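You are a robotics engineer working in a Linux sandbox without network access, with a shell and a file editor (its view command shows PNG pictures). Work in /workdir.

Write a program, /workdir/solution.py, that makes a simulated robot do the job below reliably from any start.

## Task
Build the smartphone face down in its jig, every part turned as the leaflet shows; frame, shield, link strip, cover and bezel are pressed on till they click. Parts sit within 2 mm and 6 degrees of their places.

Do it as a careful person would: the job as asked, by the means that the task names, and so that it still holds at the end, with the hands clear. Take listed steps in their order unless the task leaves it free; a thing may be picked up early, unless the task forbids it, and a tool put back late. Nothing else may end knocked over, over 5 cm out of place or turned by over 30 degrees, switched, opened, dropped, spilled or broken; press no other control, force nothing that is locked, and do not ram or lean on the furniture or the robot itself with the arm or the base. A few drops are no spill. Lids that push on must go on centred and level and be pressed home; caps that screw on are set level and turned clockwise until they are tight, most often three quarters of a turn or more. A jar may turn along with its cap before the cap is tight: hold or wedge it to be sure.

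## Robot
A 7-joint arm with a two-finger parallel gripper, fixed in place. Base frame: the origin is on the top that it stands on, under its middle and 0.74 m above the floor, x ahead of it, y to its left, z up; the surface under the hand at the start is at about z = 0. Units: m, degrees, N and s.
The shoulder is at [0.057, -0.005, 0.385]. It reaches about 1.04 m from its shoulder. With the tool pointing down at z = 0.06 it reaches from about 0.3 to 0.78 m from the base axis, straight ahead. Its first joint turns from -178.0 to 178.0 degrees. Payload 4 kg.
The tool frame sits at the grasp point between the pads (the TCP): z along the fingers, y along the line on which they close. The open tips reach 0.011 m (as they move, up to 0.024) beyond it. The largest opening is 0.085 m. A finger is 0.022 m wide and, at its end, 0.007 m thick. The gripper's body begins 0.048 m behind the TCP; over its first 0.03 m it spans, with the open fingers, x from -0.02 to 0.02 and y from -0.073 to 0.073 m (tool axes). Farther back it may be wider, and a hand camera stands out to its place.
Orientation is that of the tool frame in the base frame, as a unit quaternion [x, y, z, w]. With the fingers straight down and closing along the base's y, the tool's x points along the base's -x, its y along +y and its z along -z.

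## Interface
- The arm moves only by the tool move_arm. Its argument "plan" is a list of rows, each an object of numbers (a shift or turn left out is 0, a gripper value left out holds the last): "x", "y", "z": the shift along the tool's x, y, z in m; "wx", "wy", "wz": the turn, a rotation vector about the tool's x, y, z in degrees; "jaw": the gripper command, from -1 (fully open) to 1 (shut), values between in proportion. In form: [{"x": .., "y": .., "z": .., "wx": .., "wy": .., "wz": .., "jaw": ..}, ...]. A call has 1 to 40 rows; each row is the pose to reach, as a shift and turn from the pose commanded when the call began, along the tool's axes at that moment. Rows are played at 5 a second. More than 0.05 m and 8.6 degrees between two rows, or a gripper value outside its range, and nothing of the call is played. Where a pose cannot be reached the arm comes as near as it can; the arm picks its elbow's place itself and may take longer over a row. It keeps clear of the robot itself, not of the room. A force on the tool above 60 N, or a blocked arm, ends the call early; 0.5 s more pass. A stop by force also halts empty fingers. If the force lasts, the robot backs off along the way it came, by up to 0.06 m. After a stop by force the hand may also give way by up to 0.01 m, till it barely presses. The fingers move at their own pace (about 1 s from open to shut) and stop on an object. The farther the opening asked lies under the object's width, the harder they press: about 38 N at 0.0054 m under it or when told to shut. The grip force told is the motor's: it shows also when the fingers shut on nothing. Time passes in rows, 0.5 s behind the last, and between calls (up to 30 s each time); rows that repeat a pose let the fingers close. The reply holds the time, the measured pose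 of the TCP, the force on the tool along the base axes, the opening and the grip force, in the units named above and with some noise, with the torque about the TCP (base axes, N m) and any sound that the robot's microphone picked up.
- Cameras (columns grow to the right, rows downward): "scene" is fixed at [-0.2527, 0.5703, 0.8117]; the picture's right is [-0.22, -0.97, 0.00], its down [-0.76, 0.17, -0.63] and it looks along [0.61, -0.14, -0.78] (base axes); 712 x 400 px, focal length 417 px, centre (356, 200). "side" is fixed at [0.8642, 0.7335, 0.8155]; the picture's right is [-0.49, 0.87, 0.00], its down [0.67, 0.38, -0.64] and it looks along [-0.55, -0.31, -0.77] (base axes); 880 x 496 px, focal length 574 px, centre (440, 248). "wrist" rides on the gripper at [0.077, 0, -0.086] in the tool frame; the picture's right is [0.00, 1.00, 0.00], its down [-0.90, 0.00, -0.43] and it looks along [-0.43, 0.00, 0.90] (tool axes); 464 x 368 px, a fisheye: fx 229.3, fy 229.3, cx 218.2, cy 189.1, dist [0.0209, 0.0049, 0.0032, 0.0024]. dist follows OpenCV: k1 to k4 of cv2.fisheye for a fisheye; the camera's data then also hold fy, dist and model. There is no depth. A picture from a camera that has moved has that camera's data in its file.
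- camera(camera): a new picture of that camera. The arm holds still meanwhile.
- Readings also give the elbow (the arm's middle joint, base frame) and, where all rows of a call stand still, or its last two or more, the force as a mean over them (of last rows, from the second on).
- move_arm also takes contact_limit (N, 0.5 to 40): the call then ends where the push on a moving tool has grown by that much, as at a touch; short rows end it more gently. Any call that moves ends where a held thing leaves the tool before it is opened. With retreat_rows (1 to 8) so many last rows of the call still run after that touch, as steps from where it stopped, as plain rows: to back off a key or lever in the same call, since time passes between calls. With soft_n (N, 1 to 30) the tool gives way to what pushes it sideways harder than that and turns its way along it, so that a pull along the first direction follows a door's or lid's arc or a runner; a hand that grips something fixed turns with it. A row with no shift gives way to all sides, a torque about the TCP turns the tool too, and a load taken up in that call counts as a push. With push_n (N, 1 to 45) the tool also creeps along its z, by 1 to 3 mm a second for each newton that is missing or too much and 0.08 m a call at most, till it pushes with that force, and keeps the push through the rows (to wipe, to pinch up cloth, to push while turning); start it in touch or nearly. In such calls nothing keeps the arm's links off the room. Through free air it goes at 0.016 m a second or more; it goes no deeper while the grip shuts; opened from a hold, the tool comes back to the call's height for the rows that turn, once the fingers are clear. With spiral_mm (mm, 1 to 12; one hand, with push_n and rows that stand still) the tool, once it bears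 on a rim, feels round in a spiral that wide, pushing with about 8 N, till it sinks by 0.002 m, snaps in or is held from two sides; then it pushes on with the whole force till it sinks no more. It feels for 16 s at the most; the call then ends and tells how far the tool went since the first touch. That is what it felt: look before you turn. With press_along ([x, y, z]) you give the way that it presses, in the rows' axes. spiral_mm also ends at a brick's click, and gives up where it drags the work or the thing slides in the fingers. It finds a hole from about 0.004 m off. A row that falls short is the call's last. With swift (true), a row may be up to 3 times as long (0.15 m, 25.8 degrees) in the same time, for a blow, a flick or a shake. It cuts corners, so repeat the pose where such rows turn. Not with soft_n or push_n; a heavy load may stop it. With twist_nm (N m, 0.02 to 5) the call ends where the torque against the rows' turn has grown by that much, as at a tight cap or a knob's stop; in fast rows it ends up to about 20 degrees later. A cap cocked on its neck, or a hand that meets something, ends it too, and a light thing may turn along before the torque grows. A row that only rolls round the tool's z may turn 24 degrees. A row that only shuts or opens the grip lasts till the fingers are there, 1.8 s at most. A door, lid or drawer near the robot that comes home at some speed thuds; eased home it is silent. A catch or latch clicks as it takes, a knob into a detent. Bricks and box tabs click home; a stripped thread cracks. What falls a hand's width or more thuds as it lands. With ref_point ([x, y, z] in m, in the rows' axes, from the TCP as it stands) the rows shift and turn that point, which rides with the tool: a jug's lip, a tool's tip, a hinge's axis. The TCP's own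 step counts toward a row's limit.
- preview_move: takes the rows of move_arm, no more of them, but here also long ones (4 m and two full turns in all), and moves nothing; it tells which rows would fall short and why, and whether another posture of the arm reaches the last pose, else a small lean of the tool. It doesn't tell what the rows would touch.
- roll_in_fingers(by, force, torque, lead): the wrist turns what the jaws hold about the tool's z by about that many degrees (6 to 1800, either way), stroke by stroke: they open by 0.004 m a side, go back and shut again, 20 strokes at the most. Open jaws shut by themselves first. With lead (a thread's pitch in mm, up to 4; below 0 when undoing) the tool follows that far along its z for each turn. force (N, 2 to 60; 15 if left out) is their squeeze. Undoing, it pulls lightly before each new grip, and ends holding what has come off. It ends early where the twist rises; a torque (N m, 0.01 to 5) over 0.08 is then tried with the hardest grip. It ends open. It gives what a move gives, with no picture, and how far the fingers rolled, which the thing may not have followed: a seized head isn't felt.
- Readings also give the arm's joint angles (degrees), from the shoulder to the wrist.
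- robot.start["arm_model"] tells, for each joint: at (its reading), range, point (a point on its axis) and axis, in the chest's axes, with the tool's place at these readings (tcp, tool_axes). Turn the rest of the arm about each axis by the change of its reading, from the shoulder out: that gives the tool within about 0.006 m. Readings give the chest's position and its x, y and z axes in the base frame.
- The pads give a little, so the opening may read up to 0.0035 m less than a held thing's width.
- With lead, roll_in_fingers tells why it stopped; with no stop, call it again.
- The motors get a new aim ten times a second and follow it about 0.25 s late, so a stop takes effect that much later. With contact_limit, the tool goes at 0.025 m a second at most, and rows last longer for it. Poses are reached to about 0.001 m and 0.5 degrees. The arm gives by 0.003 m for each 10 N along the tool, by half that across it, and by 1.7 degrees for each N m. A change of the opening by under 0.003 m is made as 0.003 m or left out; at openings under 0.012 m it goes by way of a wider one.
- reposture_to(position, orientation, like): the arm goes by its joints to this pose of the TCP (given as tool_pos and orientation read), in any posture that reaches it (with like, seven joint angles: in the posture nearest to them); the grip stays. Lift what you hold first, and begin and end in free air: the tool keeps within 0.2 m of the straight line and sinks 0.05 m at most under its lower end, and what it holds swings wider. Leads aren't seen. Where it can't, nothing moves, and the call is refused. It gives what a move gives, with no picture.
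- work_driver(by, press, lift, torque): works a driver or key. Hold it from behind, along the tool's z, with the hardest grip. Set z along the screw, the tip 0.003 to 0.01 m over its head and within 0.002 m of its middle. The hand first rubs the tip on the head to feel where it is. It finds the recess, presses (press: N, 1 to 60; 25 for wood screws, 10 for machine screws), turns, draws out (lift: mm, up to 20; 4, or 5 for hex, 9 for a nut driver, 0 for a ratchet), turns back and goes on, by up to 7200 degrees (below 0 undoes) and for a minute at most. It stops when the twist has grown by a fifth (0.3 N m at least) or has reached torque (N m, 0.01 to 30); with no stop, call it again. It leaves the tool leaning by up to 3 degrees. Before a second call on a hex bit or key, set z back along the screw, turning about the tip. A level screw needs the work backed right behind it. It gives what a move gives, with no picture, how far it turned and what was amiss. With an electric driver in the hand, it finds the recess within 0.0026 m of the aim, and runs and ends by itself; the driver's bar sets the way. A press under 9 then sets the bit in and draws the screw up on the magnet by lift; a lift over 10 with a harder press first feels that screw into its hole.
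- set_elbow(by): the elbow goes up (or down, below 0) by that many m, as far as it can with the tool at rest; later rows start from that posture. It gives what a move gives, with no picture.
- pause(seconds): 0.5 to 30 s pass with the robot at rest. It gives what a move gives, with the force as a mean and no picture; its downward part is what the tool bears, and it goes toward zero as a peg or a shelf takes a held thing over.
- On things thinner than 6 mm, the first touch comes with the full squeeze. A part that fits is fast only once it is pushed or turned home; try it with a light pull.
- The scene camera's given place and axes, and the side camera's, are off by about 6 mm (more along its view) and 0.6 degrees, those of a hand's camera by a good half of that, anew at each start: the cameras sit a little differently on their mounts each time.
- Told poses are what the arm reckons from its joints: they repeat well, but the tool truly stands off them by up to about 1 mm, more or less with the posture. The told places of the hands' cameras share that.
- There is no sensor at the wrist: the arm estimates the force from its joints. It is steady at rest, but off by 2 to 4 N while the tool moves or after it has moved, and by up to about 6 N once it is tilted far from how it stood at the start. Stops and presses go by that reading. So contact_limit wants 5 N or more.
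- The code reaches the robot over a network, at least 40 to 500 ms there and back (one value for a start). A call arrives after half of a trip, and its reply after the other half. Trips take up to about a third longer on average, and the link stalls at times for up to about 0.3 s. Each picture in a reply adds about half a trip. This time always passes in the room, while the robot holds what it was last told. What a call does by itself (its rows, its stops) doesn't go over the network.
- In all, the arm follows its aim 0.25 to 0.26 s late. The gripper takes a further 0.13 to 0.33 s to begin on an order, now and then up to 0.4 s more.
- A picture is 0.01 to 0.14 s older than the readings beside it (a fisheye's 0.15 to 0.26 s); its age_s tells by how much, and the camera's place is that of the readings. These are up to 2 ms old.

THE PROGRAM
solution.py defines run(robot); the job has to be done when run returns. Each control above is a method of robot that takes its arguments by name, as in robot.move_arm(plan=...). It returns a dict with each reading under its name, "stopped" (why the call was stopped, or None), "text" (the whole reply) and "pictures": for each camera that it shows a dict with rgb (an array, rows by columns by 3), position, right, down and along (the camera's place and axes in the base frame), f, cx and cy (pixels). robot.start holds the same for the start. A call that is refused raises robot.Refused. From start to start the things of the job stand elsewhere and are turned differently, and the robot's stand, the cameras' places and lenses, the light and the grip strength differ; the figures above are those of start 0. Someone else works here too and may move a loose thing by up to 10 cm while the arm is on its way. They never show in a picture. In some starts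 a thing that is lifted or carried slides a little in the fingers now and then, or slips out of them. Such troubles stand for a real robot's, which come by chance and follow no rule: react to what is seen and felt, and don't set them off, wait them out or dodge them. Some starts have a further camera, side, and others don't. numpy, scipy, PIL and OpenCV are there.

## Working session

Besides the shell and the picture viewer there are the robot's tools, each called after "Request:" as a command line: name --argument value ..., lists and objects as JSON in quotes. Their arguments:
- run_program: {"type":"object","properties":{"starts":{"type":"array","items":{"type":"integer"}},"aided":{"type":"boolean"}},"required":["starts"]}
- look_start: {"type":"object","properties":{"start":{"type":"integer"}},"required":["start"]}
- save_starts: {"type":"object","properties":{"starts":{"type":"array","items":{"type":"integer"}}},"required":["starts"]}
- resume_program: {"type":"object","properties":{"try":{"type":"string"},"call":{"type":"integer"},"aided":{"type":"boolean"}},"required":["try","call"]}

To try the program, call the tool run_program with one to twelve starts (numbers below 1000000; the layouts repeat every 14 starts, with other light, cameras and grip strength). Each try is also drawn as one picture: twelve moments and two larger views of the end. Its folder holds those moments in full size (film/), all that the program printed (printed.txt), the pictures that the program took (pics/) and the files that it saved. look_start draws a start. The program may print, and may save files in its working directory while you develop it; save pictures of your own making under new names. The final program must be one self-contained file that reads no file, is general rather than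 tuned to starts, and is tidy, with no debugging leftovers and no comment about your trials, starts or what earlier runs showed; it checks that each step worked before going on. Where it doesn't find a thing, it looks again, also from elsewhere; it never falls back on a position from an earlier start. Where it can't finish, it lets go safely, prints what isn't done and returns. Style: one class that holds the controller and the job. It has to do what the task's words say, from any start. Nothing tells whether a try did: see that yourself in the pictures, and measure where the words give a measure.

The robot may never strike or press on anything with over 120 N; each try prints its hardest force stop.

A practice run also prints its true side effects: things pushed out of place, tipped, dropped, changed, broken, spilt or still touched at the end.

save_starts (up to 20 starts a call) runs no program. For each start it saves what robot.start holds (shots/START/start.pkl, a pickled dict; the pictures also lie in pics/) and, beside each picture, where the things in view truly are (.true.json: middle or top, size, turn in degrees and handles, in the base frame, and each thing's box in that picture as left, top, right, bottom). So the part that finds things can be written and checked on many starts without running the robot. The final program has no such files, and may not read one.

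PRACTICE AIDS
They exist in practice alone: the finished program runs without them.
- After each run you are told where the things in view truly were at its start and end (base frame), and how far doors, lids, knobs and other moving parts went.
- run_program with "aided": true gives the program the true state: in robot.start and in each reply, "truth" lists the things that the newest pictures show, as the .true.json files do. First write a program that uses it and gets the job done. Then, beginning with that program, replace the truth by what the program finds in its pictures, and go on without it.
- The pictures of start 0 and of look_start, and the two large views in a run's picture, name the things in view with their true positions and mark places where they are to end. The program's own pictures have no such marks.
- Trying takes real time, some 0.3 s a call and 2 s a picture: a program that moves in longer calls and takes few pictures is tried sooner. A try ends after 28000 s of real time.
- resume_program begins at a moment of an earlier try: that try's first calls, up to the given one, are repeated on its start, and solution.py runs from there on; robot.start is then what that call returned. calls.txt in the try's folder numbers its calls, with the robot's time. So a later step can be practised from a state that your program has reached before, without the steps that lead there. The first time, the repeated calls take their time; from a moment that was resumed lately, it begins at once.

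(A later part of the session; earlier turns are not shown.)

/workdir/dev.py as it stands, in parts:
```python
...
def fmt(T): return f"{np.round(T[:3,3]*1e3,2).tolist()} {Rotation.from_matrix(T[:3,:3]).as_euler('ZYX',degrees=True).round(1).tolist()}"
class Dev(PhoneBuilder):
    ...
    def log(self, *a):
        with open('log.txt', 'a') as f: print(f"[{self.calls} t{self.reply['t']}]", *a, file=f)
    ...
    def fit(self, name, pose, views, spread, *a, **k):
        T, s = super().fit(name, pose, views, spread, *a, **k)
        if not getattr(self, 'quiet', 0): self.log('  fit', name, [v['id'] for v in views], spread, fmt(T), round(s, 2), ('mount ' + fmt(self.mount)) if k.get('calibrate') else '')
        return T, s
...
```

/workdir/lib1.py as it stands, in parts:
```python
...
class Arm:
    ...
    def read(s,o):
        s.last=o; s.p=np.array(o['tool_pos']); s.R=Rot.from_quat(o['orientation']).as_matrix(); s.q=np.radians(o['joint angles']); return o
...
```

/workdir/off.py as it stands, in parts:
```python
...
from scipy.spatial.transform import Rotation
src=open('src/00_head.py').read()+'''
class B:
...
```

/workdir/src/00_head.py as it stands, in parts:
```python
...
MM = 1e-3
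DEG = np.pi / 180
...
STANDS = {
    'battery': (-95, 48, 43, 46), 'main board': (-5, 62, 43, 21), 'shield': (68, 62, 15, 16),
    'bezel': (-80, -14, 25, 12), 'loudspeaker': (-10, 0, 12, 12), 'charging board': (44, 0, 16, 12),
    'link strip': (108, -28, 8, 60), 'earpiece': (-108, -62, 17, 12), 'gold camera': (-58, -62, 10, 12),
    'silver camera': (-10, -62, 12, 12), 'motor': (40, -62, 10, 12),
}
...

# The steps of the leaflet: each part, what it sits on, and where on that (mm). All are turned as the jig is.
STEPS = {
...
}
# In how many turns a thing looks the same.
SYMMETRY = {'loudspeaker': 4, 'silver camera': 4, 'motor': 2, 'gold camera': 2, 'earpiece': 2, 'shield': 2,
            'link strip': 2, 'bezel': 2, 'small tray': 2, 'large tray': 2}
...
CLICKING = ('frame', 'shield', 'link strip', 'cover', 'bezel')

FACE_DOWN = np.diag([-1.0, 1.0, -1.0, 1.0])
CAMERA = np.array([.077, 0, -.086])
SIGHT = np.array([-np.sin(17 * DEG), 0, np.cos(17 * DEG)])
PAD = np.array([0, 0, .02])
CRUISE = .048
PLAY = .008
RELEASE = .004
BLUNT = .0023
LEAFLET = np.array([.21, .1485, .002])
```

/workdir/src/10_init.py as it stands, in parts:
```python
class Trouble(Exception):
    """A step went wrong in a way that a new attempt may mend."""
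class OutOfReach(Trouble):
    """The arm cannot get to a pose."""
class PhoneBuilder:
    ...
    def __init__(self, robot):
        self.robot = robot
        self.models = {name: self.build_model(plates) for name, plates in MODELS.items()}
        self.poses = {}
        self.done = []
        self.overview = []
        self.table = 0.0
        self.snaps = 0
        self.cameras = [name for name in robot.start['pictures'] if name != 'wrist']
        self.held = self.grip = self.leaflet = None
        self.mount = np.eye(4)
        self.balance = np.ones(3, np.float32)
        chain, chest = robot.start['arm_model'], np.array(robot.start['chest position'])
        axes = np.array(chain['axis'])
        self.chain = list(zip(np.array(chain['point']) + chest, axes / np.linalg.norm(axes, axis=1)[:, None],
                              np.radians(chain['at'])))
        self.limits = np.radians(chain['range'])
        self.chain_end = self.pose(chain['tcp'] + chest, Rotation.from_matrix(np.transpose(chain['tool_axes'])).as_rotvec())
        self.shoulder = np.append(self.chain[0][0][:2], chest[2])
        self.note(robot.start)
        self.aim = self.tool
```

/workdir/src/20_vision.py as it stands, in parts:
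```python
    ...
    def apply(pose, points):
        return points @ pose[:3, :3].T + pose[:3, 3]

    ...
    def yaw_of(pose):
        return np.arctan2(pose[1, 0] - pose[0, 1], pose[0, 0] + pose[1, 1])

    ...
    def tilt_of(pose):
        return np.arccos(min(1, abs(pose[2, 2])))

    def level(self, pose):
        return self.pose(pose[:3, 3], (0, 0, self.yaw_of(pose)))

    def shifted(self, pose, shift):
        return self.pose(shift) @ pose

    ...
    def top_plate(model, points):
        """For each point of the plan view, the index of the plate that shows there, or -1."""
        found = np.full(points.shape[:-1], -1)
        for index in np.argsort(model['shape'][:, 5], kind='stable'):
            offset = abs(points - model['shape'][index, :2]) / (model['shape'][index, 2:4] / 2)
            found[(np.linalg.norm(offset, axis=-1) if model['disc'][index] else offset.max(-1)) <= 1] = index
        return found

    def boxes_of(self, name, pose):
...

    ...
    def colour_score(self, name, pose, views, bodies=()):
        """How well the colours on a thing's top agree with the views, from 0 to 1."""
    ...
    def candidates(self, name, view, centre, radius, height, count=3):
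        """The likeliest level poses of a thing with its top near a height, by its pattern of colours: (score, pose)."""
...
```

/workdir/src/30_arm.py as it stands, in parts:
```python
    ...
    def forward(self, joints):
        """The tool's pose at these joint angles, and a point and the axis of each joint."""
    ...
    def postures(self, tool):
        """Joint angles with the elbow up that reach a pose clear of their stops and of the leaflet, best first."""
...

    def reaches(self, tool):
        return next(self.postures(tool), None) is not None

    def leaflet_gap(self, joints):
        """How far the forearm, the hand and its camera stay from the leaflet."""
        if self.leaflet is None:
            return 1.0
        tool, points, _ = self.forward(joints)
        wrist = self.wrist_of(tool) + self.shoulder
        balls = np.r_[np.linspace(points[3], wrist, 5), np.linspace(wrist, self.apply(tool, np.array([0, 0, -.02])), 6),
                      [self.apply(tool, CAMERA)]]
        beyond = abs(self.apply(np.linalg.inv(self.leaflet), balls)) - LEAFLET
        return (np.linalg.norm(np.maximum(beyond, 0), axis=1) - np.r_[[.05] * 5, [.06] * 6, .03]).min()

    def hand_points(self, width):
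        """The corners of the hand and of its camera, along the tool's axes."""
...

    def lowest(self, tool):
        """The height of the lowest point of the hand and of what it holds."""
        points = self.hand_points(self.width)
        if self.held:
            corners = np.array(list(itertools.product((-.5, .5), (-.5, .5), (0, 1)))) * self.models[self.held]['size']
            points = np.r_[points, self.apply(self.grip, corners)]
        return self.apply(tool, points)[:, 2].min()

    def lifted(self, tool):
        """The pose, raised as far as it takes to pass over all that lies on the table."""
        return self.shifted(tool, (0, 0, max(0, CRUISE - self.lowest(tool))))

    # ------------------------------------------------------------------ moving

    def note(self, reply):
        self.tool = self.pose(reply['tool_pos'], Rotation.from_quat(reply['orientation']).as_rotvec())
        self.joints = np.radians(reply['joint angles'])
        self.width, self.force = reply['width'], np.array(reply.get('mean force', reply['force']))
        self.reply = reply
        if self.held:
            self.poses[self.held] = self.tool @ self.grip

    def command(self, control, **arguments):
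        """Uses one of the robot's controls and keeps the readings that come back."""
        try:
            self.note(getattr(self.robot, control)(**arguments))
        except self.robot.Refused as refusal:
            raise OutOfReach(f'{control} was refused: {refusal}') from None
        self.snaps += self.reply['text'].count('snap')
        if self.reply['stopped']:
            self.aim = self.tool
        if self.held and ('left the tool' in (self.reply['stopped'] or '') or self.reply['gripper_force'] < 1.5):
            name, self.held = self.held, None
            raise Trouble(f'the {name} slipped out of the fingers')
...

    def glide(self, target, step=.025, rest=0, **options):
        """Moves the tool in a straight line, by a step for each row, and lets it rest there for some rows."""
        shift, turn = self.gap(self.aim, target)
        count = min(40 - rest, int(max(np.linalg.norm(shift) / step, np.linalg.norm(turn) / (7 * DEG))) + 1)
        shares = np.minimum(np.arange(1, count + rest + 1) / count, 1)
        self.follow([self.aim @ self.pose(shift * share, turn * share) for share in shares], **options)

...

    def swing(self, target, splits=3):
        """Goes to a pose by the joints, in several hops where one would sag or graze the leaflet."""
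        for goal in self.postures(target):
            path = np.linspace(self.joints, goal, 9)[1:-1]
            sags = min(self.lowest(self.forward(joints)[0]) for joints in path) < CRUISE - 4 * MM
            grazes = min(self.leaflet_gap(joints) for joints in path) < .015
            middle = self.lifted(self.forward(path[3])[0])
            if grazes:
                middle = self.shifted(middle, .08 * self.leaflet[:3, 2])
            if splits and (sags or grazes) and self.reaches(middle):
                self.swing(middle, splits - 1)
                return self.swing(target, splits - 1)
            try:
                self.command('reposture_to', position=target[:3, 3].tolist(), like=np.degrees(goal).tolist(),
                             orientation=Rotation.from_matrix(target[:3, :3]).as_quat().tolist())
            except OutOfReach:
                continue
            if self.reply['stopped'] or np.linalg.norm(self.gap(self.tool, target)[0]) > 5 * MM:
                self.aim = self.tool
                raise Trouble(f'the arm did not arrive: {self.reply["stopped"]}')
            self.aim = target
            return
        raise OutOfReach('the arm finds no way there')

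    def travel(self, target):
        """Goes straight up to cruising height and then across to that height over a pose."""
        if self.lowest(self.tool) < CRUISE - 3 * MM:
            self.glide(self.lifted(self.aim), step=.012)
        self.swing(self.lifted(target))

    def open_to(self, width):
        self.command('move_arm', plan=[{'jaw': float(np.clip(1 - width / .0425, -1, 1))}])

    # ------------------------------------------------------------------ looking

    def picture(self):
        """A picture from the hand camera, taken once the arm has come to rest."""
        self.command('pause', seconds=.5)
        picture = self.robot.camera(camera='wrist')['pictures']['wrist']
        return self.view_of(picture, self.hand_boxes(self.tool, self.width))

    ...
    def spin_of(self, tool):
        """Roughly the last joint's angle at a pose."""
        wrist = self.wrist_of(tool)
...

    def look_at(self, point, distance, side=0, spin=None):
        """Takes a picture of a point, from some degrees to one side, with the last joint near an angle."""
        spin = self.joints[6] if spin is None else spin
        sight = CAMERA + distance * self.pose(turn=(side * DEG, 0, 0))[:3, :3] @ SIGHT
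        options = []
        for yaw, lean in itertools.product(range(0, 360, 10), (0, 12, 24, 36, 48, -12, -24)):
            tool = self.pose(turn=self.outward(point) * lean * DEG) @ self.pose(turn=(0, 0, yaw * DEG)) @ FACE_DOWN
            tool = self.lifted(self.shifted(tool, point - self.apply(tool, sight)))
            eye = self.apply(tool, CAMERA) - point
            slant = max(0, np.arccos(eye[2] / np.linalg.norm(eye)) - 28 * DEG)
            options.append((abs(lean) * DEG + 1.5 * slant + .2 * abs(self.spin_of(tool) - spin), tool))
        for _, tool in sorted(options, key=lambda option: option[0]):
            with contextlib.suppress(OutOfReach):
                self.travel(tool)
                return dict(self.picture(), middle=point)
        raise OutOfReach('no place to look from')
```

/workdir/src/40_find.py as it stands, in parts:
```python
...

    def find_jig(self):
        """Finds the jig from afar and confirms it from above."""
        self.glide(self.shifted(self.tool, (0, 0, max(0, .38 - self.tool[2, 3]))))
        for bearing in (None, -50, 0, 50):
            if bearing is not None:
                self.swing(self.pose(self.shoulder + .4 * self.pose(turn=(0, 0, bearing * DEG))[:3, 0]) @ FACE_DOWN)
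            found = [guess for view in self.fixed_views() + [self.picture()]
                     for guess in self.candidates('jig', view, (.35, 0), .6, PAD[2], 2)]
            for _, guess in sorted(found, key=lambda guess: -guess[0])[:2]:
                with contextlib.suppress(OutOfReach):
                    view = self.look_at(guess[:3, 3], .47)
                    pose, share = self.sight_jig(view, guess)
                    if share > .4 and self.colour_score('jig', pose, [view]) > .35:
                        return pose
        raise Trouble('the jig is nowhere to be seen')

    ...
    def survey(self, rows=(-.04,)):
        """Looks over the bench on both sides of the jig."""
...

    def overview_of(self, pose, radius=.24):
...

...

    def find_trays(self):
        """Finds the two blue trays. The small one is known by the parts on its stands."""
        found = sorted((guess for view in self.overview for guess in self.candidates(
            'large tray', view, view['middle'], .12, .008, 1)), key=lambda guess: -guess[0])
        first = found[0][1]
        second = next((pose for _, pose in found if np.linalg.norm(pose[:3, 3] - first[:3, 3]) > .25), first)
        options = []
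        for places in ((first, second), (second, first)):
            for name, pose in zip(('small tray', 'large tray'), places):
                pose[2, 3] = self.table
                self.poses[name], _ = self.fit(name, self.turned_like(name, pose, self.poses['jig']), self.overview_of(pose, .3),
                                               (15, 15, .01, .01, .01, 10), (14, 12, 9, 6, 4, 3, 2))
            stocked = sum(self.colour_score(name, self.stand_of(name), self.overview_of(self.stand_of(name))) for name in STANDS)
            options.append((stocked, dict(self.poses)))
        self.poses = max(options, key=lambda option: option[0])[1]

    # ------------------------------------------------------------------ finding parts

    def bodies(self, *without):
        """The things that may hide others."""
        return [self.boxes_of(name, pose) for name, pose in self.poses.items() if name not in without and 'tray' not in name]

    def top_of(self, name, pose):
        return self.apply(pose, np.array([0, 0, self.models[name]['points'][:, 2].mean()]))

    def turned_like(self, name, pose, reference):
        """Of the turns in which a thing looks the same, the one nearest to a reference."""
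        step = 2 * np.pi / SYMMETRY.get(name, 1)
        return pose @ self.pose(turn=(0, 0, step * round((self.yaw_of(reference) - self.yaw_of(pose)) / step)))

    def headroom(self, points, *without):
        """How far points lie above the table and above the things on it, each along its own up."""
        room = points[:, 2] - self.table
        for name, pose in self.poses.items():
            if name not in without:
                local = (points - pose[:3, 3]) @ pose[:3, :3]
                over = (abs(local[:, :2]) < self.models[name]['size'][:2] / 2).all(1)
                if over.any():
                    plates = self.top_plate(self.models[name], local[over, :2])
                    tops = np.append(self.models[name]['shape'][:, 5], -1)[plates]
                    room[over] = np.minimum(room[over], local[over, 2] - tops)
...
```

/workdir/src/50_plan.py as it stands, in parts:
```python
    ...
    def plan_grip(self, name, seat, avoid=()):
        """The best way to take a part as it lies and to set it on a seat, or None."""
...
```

View /workdir/tmp/a.png

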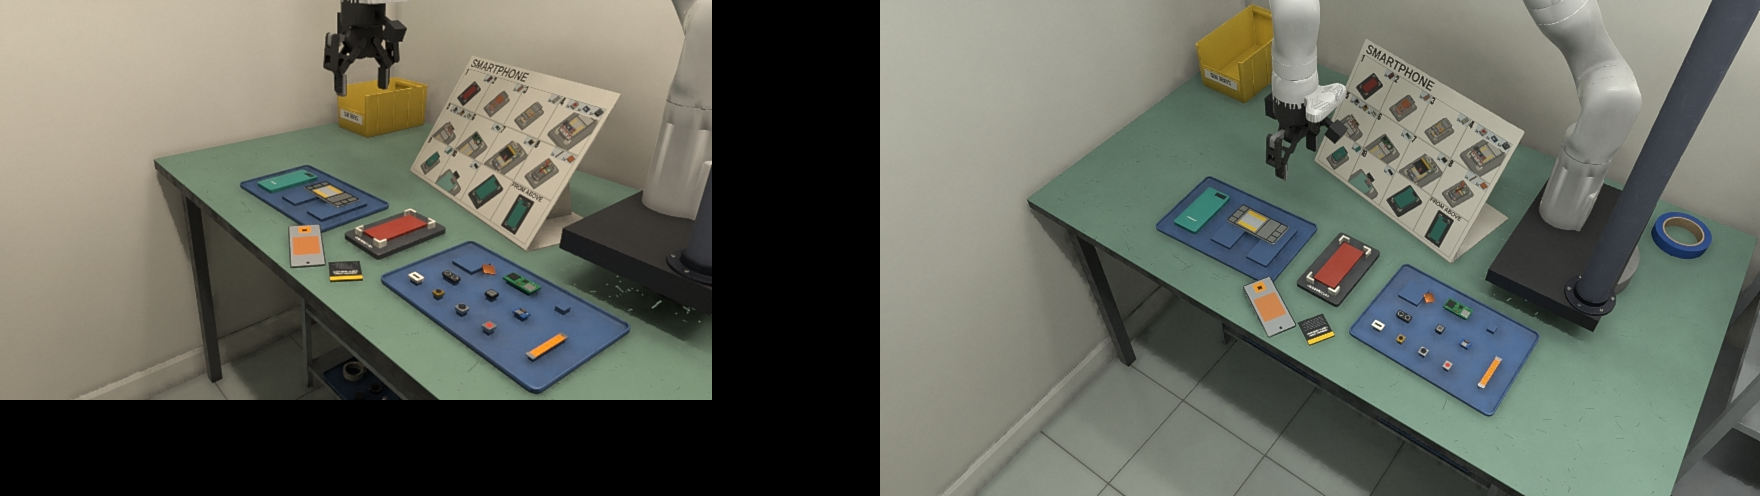

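```bash
cd /workdir; cp -r src tmp/src_old; python3 - <<'E'
import re
def sub(f,a,b):
    s=open(f).read(); assert s.count(a)==1,(f,a,s.count(a)); open(f,'w').write(s.replace(a,b))
def between(f,a,b,new):
    s=open(f).read(); i=s.index(a); j=s.index(b,i) if b else len(s); open(f,'w').write(s[:i]+new+s[j:])
between('src/00_head.py',"# The steps of the leaflet","# In how many turns",'''# The steps: each part, what it is set on, and where on that (mm). All parts are turned as the jig is.
# The link strip only clicks with free room beneath it, so the main board waits on the battery till it has.
STEPS = (
    ('display', 'jig', (0, 0, 20)),
    ('frame', 'display', (0, 0, 3)),
    ('motor', 'frame', (20, -52.1, 2.5)),
    ('charging board', 'frame', (1, -52.1, 2.5)),
    ('loudspeaker', 'frame', (-18.95, -52.1, 2.5)),
    ('silver camera', 'frame', (19.05, 52.3, 2.5)),
    ('gold camera', 'frame', (3.05, 52.3, 2.5)),
    ('earpiece', 'frame', (-16, 52.3, 2.5)),
    ('battery', 'frame', (0, -14.3, 2.5)),
    ('main board', 'battery', (0, 12, 5)),
    ('shield', 'main board', (-15.6, 0, 4.7)),
    ('link strip', 'main board', (1, -42.8, 4.8)),
    ('main board', 'frame', (0, 29.15, 2.5)),
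    ('cover', 'frame', (0, 0, 2.5)),
    ('bezel', 'cover', (10.6, 52.3, 9.4)),
)
PARTS = tuple(dict.fromkeys(step[0] for step in STEPS))
''')
between('src/00_head.py',"FACE_DOWN =","LEAFLET =",'''FACE_DOWN = np.diag([-1.0, 1.0, -1.0, 1.0])
CAMERA = np.array([.077, 0, -.086])
SIGHT = np.array([-np.sin(17 * DEG), 0, np.cos(17 * DEG)])
PAD = np.array([0, 0, .02])
CRUISE = .048  # the height that clears all things on the bench
PLAY = .008  # how much wider than a part the fingers open to take it
RELEASE = .004  # and to let go of it
BLUNT = .0023  # the end of a finger that has no pad
HOVER = .0015  # how far above its seat a part rests before it clicks
''')
sub('src/10_init.py',"        self.done = []\n","        self.seats = {name: (base, place) for name, base, place in reversed(STEPS)}\n        self.fitted = set()\n        self.failed_holds = []\n")
between('src/30_arm.py',"    def reaches(","    def leaflet_gap",'''    def reaches(self, tool):
        """Whether the arm can take up a pose. Near the base, the robot is asked whether it would meet itself."""
        if next(self.postures(tool), None) is None:
            return False
        if np.linalg.norm(tool[:2, 3]) > .42:
            return True
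        try:
            verdict = self.robot.preview_move(plan=self.rows_to([tool]))['text']
        except self.robot.Refused:
            return False
        return 'every row is in reach' in verdict or 'another posture' in verdict

''')
between('src/30_arm.py',"    def lowest(","    def lifted",'''    def load_points(self, tool):
        """The corners of the hand and of what it holds."""
        points = self.hand_points(self.width)
        if self.held:
            corners = np.array(list(itertools.product((-.5, .5), (-.5, .5), (0, 1)))) * self.models[self.held]['size']
            points = np.r_[points, self.apply(self.grip, corners)]
        return self.apply(tool, points)

    def lowest(self, tool):
        return self.load_points(tool)[:, 2].min() - self.table

''')
between('src/30_arm.py',"        if self.held:\n            self.poses[self.held]","    def glide",'''        if self.held:
            self.place(self.held, self.tool @ self.grip)

    def command(self, control, **arguments):
        """Uses one of the robot's controls and keeps the readings that come back."""
        try:
            self.note(getattr(self.robot, control)(**arguments))
        except self.robot.Refused as refusal:
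            raise OutOfReach(f'{control} was refused: {refusal}') from None
        self.snaps += self.reply['text'].count('snap')
        if self.reply['stopped']:
            self.aim = self.tool
        if self.held and ('left the tool' in (self.reply['stopped'] or '') or self.width < self.held_width - 1.2 * MM):
            name, self.held = self.held, None
            self.place(name, self.level(self.shifted(self.poses[name], (0, 0, self.table + .008 - self.poses[name][2, 3]))))
            raise Trouble(f'the {name} slipped out of the fingers')

    def rows_to(self, poses):
        return [dict(zip(('x', 'y', 'z', 'wx', 'wy', 'wz'), np.r_[shift, turn / DEG].tolist()))
                for shift, turn in (self.gap(self.aim, pose) for pose in poses)]

    def follow(self, poses, **options):
        """Moves the tool through poses, one for each row, and keeps track of the pose that the arm is aiming at."""
        self.command('move_arm', plan=self.rows_to(poses), **options)
        if not self.reply['stopped']:
            self.aim = poses[-1]
            if np.linalg.norm(self.gap(self.tool, self.aim)[0]) > .008 + .0006 * np.linalg.norm(self.force):
                self.aim = self.tool

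''')
sub('src/10_init.py',"        self.held = self.grip = self.leaflet = None\n","        self.held = self.held_width = self.grip = self.leaflet = None\n")
between('src/30_arm.py',"    def swing(","    def open_to",'''    def swing(self, target, splits=3):
        """Goes to a pose by the joints, in several hops where one would sag or graze the leaflet."""
        for goal in itertools.islice(self.postures(target), 3):
            path = np.linspace(self.joints, goal, 9)[1:-1]
            points = np.vstack([self.load_points(self.forward(joints)[0]) for joints in path])
            sags = points[:, 2].min() < self.table + .032 or self.headroom(points, self.held).min() < .005
            grazes = min(self.leaflet_gap(joints) for joints in path) < .015
            if splits and (sags or grazes):
                middle = self.lifted(self.forward(path[3])[0])
                if grazes:
                    middle = self.shifted(middle, .08 * self.leaflet[:3, 2])
                for spread in (0, .2, .4):
                    stop = self.shifted(middle, spread * middle[:3, 3] * (1, 1, 0))
                    if self.reaches(stop):
                        self.swing(stop, splits - 1)
                        return self.swing(target, splits - 1)
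            try:
                self.command('reposture_to', position=target[:3, 3].tolist(), like=np.degrees(goal).tolist(),
                             orientation=Rotation.from_matrix(target[:3, :3]).as_quat().tolist())
            except OutOfReach:
                continue
            if self.reply['stopped'] or np.linalg.norm(self.gap(self.tool, target)[0]) > 5 * MM:
                self.aim = self.tool
                raise Trouble(f'the arm did not arrive: {self.reply["stopped"]}')
            self.aim = target
            return
        raise OutOfReach('the arm finds no way there')

    def rise(self):
        """Goes straight up to cruising height."""
        if self.lowest(self.tool) < CRUISE - 3 * MM:
            self.glide(self.lifted(self.aim), step=.01)

    def travel(self, target):
        """Goes to cruising height over a pose, by a higher way where there is no low one."""
        self.rise()
        goal = self.lifted(target)
        try:
            self.swing(goal)
        except OutOfReach:
            self.glide(self.shifted(self.aim, (0, 0, max(0, .16 - self.lowest(self.aim)))))
            self.swing(self.shifted(goal, (0, 0, .11)))
            self.glide(goal)
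            if np.linalg.norm(self.gap(self.tool, goal)[0]) > 5 * MM:
                raise

''')
sub('src/30_arm.py',"""        for _, tool in sorted(options, key=lambda option: option[0]):
            with contextlib.suppress(OutOfReach):
                self.travel(tool)
                return dict(self.picture(), middle=point)
""","""        self.rise()
        for _, tool in sorted(options, key=lambda option: option[0]):
            with contextlib.suppress(OutOfReach):
                if self.reaches(tool):
                    self.swing(tool)
                    return dict(self.picture(), middle=point)
""")
between('src/30_arm.py',"    def find_jig","",'') if 0 else None

# ---- finding
between('src/40_find.py',"    def find_trays","",'''    def find_trays(self):
        """Finds the two blue trays. The small one is known by the parts on its stands."""
        found = sorted((guess for view in self.overview for guess in self.candidates(
            'large tray', view, view['middle'], .12, .008, 1)), key=lambda guess: -guess[0])
        first = found[0][1]
        second = next((pose for _, pose in found if np.linalg.norm(pose[:3, 3] - first[:3, 3]) > .25), first)
        options = []
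        for places in ((first, second), (second, first)):
            for name, pose in zip(TRAYS, places):
                pose[2, 3] = self.table
                self.poses[name] = self.turned_like(name, pose, self.poses['jig'])
                self.track_tray(name)
            stocked = sum(self.colour_score(name, self.stand_of(name), self.overview_of(self.stand_of(name))) for name in STANDS)
            options.append((stocked, dict(self.poses)))
        self.poses = max(options, key=lambda option: option[0])[1]

    def track_tray(self, name):
        pose = self.poses[name]
        self.poses[name], _ = self.fit(name, pose, self.overview_of(pose, .3), (15, 15, .01, .01, .01, 10), (14, 12, 9, 6, 4, 3, 2))

    # ------------------------------------------------------------------ what lies where

    def rests_on(self, name, base):
        """Whether a thing is the base, or has been fitted onto it directly or through others."""
        return name == base or name in self.fitted and self.rests_on(self.seats[name][0], base)

    def place(self, name, pose):
        """Notes a thing's pose, and moves along what has been fitted onto it."""
        moved = pose @ np.linalg.inv(self.poses[name])
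        for other in self.poses:
            if self.rests_on(other, name):
                self.poses[other] = moved @ self.poses[other]

    def seat_of(self, name):
        base, place = self.seats[name]
        return self.poses[base] @ self.pose(np.array(place) * MM)

    def stand_of(self, name):
        return self.poses['small tray'] @ self.pose(np.r_[STANDS[name][:2], 11] * MM)

    def top_of(self, name, pose):
        return self.apply(pose, np.array([0, 0, self.models[name]['points'][:, 2].mean()]))

    def underside(self, name, pose, margin=0.0):
        """Points all over a part's underside, and as far beyond its edges as the margin says."""
        sides = [np.linspace(-half, half, int(half / .002) + 4) for half in self.models[name]['size'][:2] / 2 + margin]
        return self.apply(pose, np.stack(np.meshgrid(*sides, 0), -1).reshape(-1, 3))

    def turned_like(self, name, pose, reference):
        """Of the turns in which a thing looks the same, the one nearest to a reference."""
        step = 2 * np.pi / SYMMETRY.get(name, 1)
        return pose @ self.pose(turn=(0, 0, step * round((self.yaw_of(reference) - self.yaw_of(pose)) / step)))

    def headroom(self, points, *without):
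        """How far points lie above the table and above the things on it, each along its own up."""
        room = points[:, 2] - self.table
        for name, pose in self.poses.items():
            if not any(self.rests_on(name, other) for other in without):
                local = (points - pose[:3, 3]) @ pose[:3, :3]
                over = (abs(local[:, :2]) < self.models[name]['size'][:2] / 2).all(1)
                if over.any():
                    plates = self.top_plate(self.models[name], local[over, :2])
                    tops = np.append(self.models[name]['shape'][:, 5], -1)[plates]
                    room[over] = np.minimum(room[over], local[over, 2] - tops)
        return room

    def loose(self, *without):
        return [name for name in PARTS if name in self.poses and name not in self.fitted and name not in without]

    def lying_on(self, name):
        """The loose parts that lie on a part."""
        size, back = self.models[name]['size'], np.linalg.inv(self.poses[name])
        points = {other: self.underside(other, back @ self.poses[other], -MM) for other in self.loose(name)}
        return [other for other, local in points.items()
                if ((abs(local[:, :2]) < size[:2] / 2).all(1) & (local[:, 2] > size[2] / 2)).any()]

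    def occluders(self, name, pose):
        """The boxes of the things that may hide some of a part at a pose."""
        moved = pose @ np.linalg.inv(self.poses.get(name, pose))
        others = [other for other in self.poses if other != name and other not in TRAYS
                  and (other in self.fitted or other == 'jig' or name == 'cover' and other != 'bezel')]
        return [self.boxes_of(other, moved @ self.poses[other] if self.rests_on(other, name) else self.poses[other])
                for other in others if not self.rests_on(name, other) and (name != 'cover' or other not in self.fitted)]

    # ------------------------------------------------------------------ finding parts

    def guesses(self, name, views):
        """The poses in which wide views may show a part, best first."""
        found = sorted((guess for view in views for guess in self.candidates(
            name, view, view['middle'], .16, self.table + .015, 2)), key=lambda guess: -guess[0])
        tries = [(pose, (8, 8, 5, 8, 8, 10), 0) for _, pose in found[:6]]
        if name in STANDS:
            tries.insert(0, (self.stand_of(name), (4, 4, .2, .2, .2, 2), .5))
        rated = []
        for pose, spread, bonus in tries:
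            if all(np.linalg.norm(pose[:2, 3] - other[:2, 3]) > .008 for _, other in rated):
                near = [view for view in views if np.linalg.norm((view['middle'] - pose[:3, 3])[:2]) < .24] or views
                bodies = self.occluders(name, pose)
                pose, share = self.fit(name, pose, near, spread, bodies=bodies)
                rating = share * self.colour_score(name, pose, near, bodies) * (.4 if self.within_other(name, pose) else 1)
                rated.append(((rating + .1 * bonus) * (1 + bonus), pose))
        return [pose for _, pose in sorted(rated, key=lambda guess: -guess[0])]

    def within_other(self, name, pose):
        """Whether a small part would lie within the outline of another, whose print may look like it."""
        return self.models[name]['size'][:2].max() < .1 and any(
            (abs(self.gap(self.poses[other], pose)[0][:2]) < self.models[other]['size'][:2] / 2).all()
            for other in PARTS if other in self.poses and not self.rests_on(other, name))

    def take_stock(self):
        """Notes where the overview shows each part."""
        for name in sorted(PARTS, key=lambda name: (name == 'cover', -self.models[name]['size'].prod())):
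            self.poses[name] = self.turned_like(name, self.guesses(name, self.overview)[0], self.poses['jig'])

    def refine(self, name, starts, views):
        """The best fit to close views from some starting poses: (rating, pose). Lying flat is the likelier way."""
        if name == 'shield':
            starts = list(starts) + [pose @ self.pose(turn=(0, 0, np.pi / 2)) for pose in starts]
        rated = []
        for start in starts:
            bodies = self.occluders(name, start)
            pose, share = self.fit(name, start, views, (8, 8, 8, 20, 20, 12), (10, 8, 6, 4, 3, 2, 2), bodies)
            rated.append((share * self.colour_score(name, pose, views, bodies), pose))
            if self.tilt_of(pose) < 9 * DEG:
                pose, share = self.fit(name, self.level(pose), views, (2, 2, 2, .05, .05, 3), (3, 2, 2), bodies)
                rated.append((1.05 * share * self.colour_score(name, pose, views, bodies), pose))
        rating, pose = max(rated, key=lambda entry: entry[0])
        return rating, self.turned_like(name, pose, self.poses['jig'])

    def grounded(self, name, pose, views):
        """The pose with its height taken from what the part lies on, where that is near the height that was seen."""
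        gap = self.headroom(self.underside(name, pose, -1.5 * MM), name, *self.lying_on(name)).min()
        if abs(gap) > 2 * MM or name in CLICKING and self.distance_to_seat(name, pose) < .005:
            return pose
        return self.fit(name, self.shifted(pose, (0, 0, -gap)), views, (2, 2, .02, .05, .05, 2), (3, 2, 2), self.occluders(name, pose))[0]

    def distance_to_seat(self, name, pose):
        return np.linalg.norm((pose - self.seat_of(name))[:2, 3])

    def inspect(self, name, guess, spin):
        """Looks closely at a place from two sides: (rating, pose, views)."""
        size = self.models[name]['size']
        point, distance = self.top_of(name, guess), .135 + .2 * max(0, size[:2].max() - .03)
        views = [self.look_at(point, distance, side, spin) for side in (-17, 17)]
        starts = [pose for _, pose in self.candidates(name, views[0], point, .025, point[2], 1)] + [guess]
        return (*self.refine(name, starts, views), views)

    def leads(self, name):
        """Where a part may be: where it was last seen, then near there, then anywhere on the bench."""
        yield self.poses[name]
        print(f'looking for the {name}')
        with contextlib.suppress(OutOfReach):
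            yield from self.guesses(name, [self.look_at(self.poses[name][:3, 3], .27, side) for side in (-12, 12)])[:2]
        for rows in ((-.04,), (.06, -.18)):
            self.survey(rows)
            for tray in TRAYS:
                self.track_tray(tray)
            yield from self.guesses(name, self.overview)[:3]

    def locate(self, name):
        """Finds a part precisely, and returns the views that show it."""
        for guess in self.leads(name):
            with contextlib.suppress(OutOfReach):
                rating, pose, views = self.inspect(name, guess, self.likely_spin(name, guess))
                if rating > .15 and np.linalg.norm((pose - guess)[:2, 3]) > .012:
                    rating, pose, views = self.inspect(name, pose, None)
                self.log('RATING', name, round(rating, 2), fmt(pose))
                if rating > .3:
                    self.place(name, pose)
                    self.place(name, self.grounded(name, pose, views))
                    return views
        raise Trouble(f'the {name} is nowhere to be seen')

    def likely_spin(self, name, pose):
        """The last joint's angle at which the hand is likely to take a part, so that it can look from there."""
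        plan = self.distance_to_seat(name, pose) > .005 and self.plan_grip(name, pose, self.seat_of(name))
        return self.spin_of(pose @ plan['hold']) if plan else None

    def track_phone(self, views):
        """Corrects the poses of the jig and of the large parts that show in it. Returns how well the jig was seen."""
        on_top = ('cover',) if 'cover' in self.fitted else ('frame', 'main board') if 'frame' in self.fitted else ('display',)
        shares = []
        for name in ['jig'] + [name for name in on_top if name in self.fitted]:
            bodies = [self.boxes_of(other, self.poses[other]) for other in PARTS if other != name]
            slack = 3 if name == 'jig' or self.seats[name][0] == 'battery' else .5
            pose, share = self.fit(name, self.poses[name], views, (slack, slack, .4 if name == 'jig' else .2, .1, .1, slack),
                                   (6, 4, 3, 2, 2) if slack > 1 else (2, 2, 2), bodies)
            shares.append(share)
            if share > .4:
                self.place(name, self.level(pose))
        return shares[0]

    def find_phone(self):
        """Finds the jig again after it has been moved."""
        view = self.look_at(self.poses['jig'][:3, 3], .35)
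        sightings = []
        for name in {'jig', 'display', 'frame', 'cover'} & (self.fitted | {'jig'}):
            for _, pose in self.candidates(name, view, self.poses['jig'][:3, 3], .13, self.top_of(name, self.poses[name])[2], 2):
                pose = self.shifted(pose, (0, 0, self.table - pose[2, 3]))
                pose = min((pose @ self.pose(turn=(0, 0, turn)) for turn in (0, np.pi)),
                           key=lambda end: np.linalg.norm(self.gap(self.poses['jig'], end)[1]))
                sightings.append(self.fit('jig', pose, [view], (20, 20, .1, .1, .1, 10), (10, 8, 6, 4, 3, 2)))
        pose, share = max(sightings, key=lambda sighting: sighting[1])
        if share > .3:
            self.place('jig', self.level(pose))

    def anchored(self, name, view):
        """The view with its camera's place corrected, so that what a part is set on shows where it is noted."""
        noted, base = dict(self.poses), self.seats[name][0]
        self.track_phone([view])
        moved, self.poses = noted[base] @ np.linalg.inv(self.poses[base]), noted
        return dict(view, mounted=moved @ view['mounted'])

    def misfit(self, name, views):
        """How far a part lies off its seat: sideways (m), in its turn (rad), and upward at its highest corner (m)."""
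        self.track_phone(views)
        views = [self.anchored(name, view) for view in views]
        pose = self.poses[name]
        self.place(name, self.fit(name, pose, views, (2, 2, 2, 5, 5, 5), (3, 2, 2), self.occluders(name, pose))[0])
        between = np.linalg.inv(self.seat_of(name)) @ self.poses[name]
        self.log('MISFIT', name, fmt(between), 'rise', round(self.underside(name, between)[:, 2].max() / MM, 2))
        return abs(between[:2, 3]).max(), abs(self.yaw_of(between)), self.underside(name, between)[:, 2].max()
''')
sub('src/00_head.py',"PARTS = tuple(","TRAYS = ('small tray', 'large tray')\nPARTS = tuple(")
E
```

```text
(no output)
```

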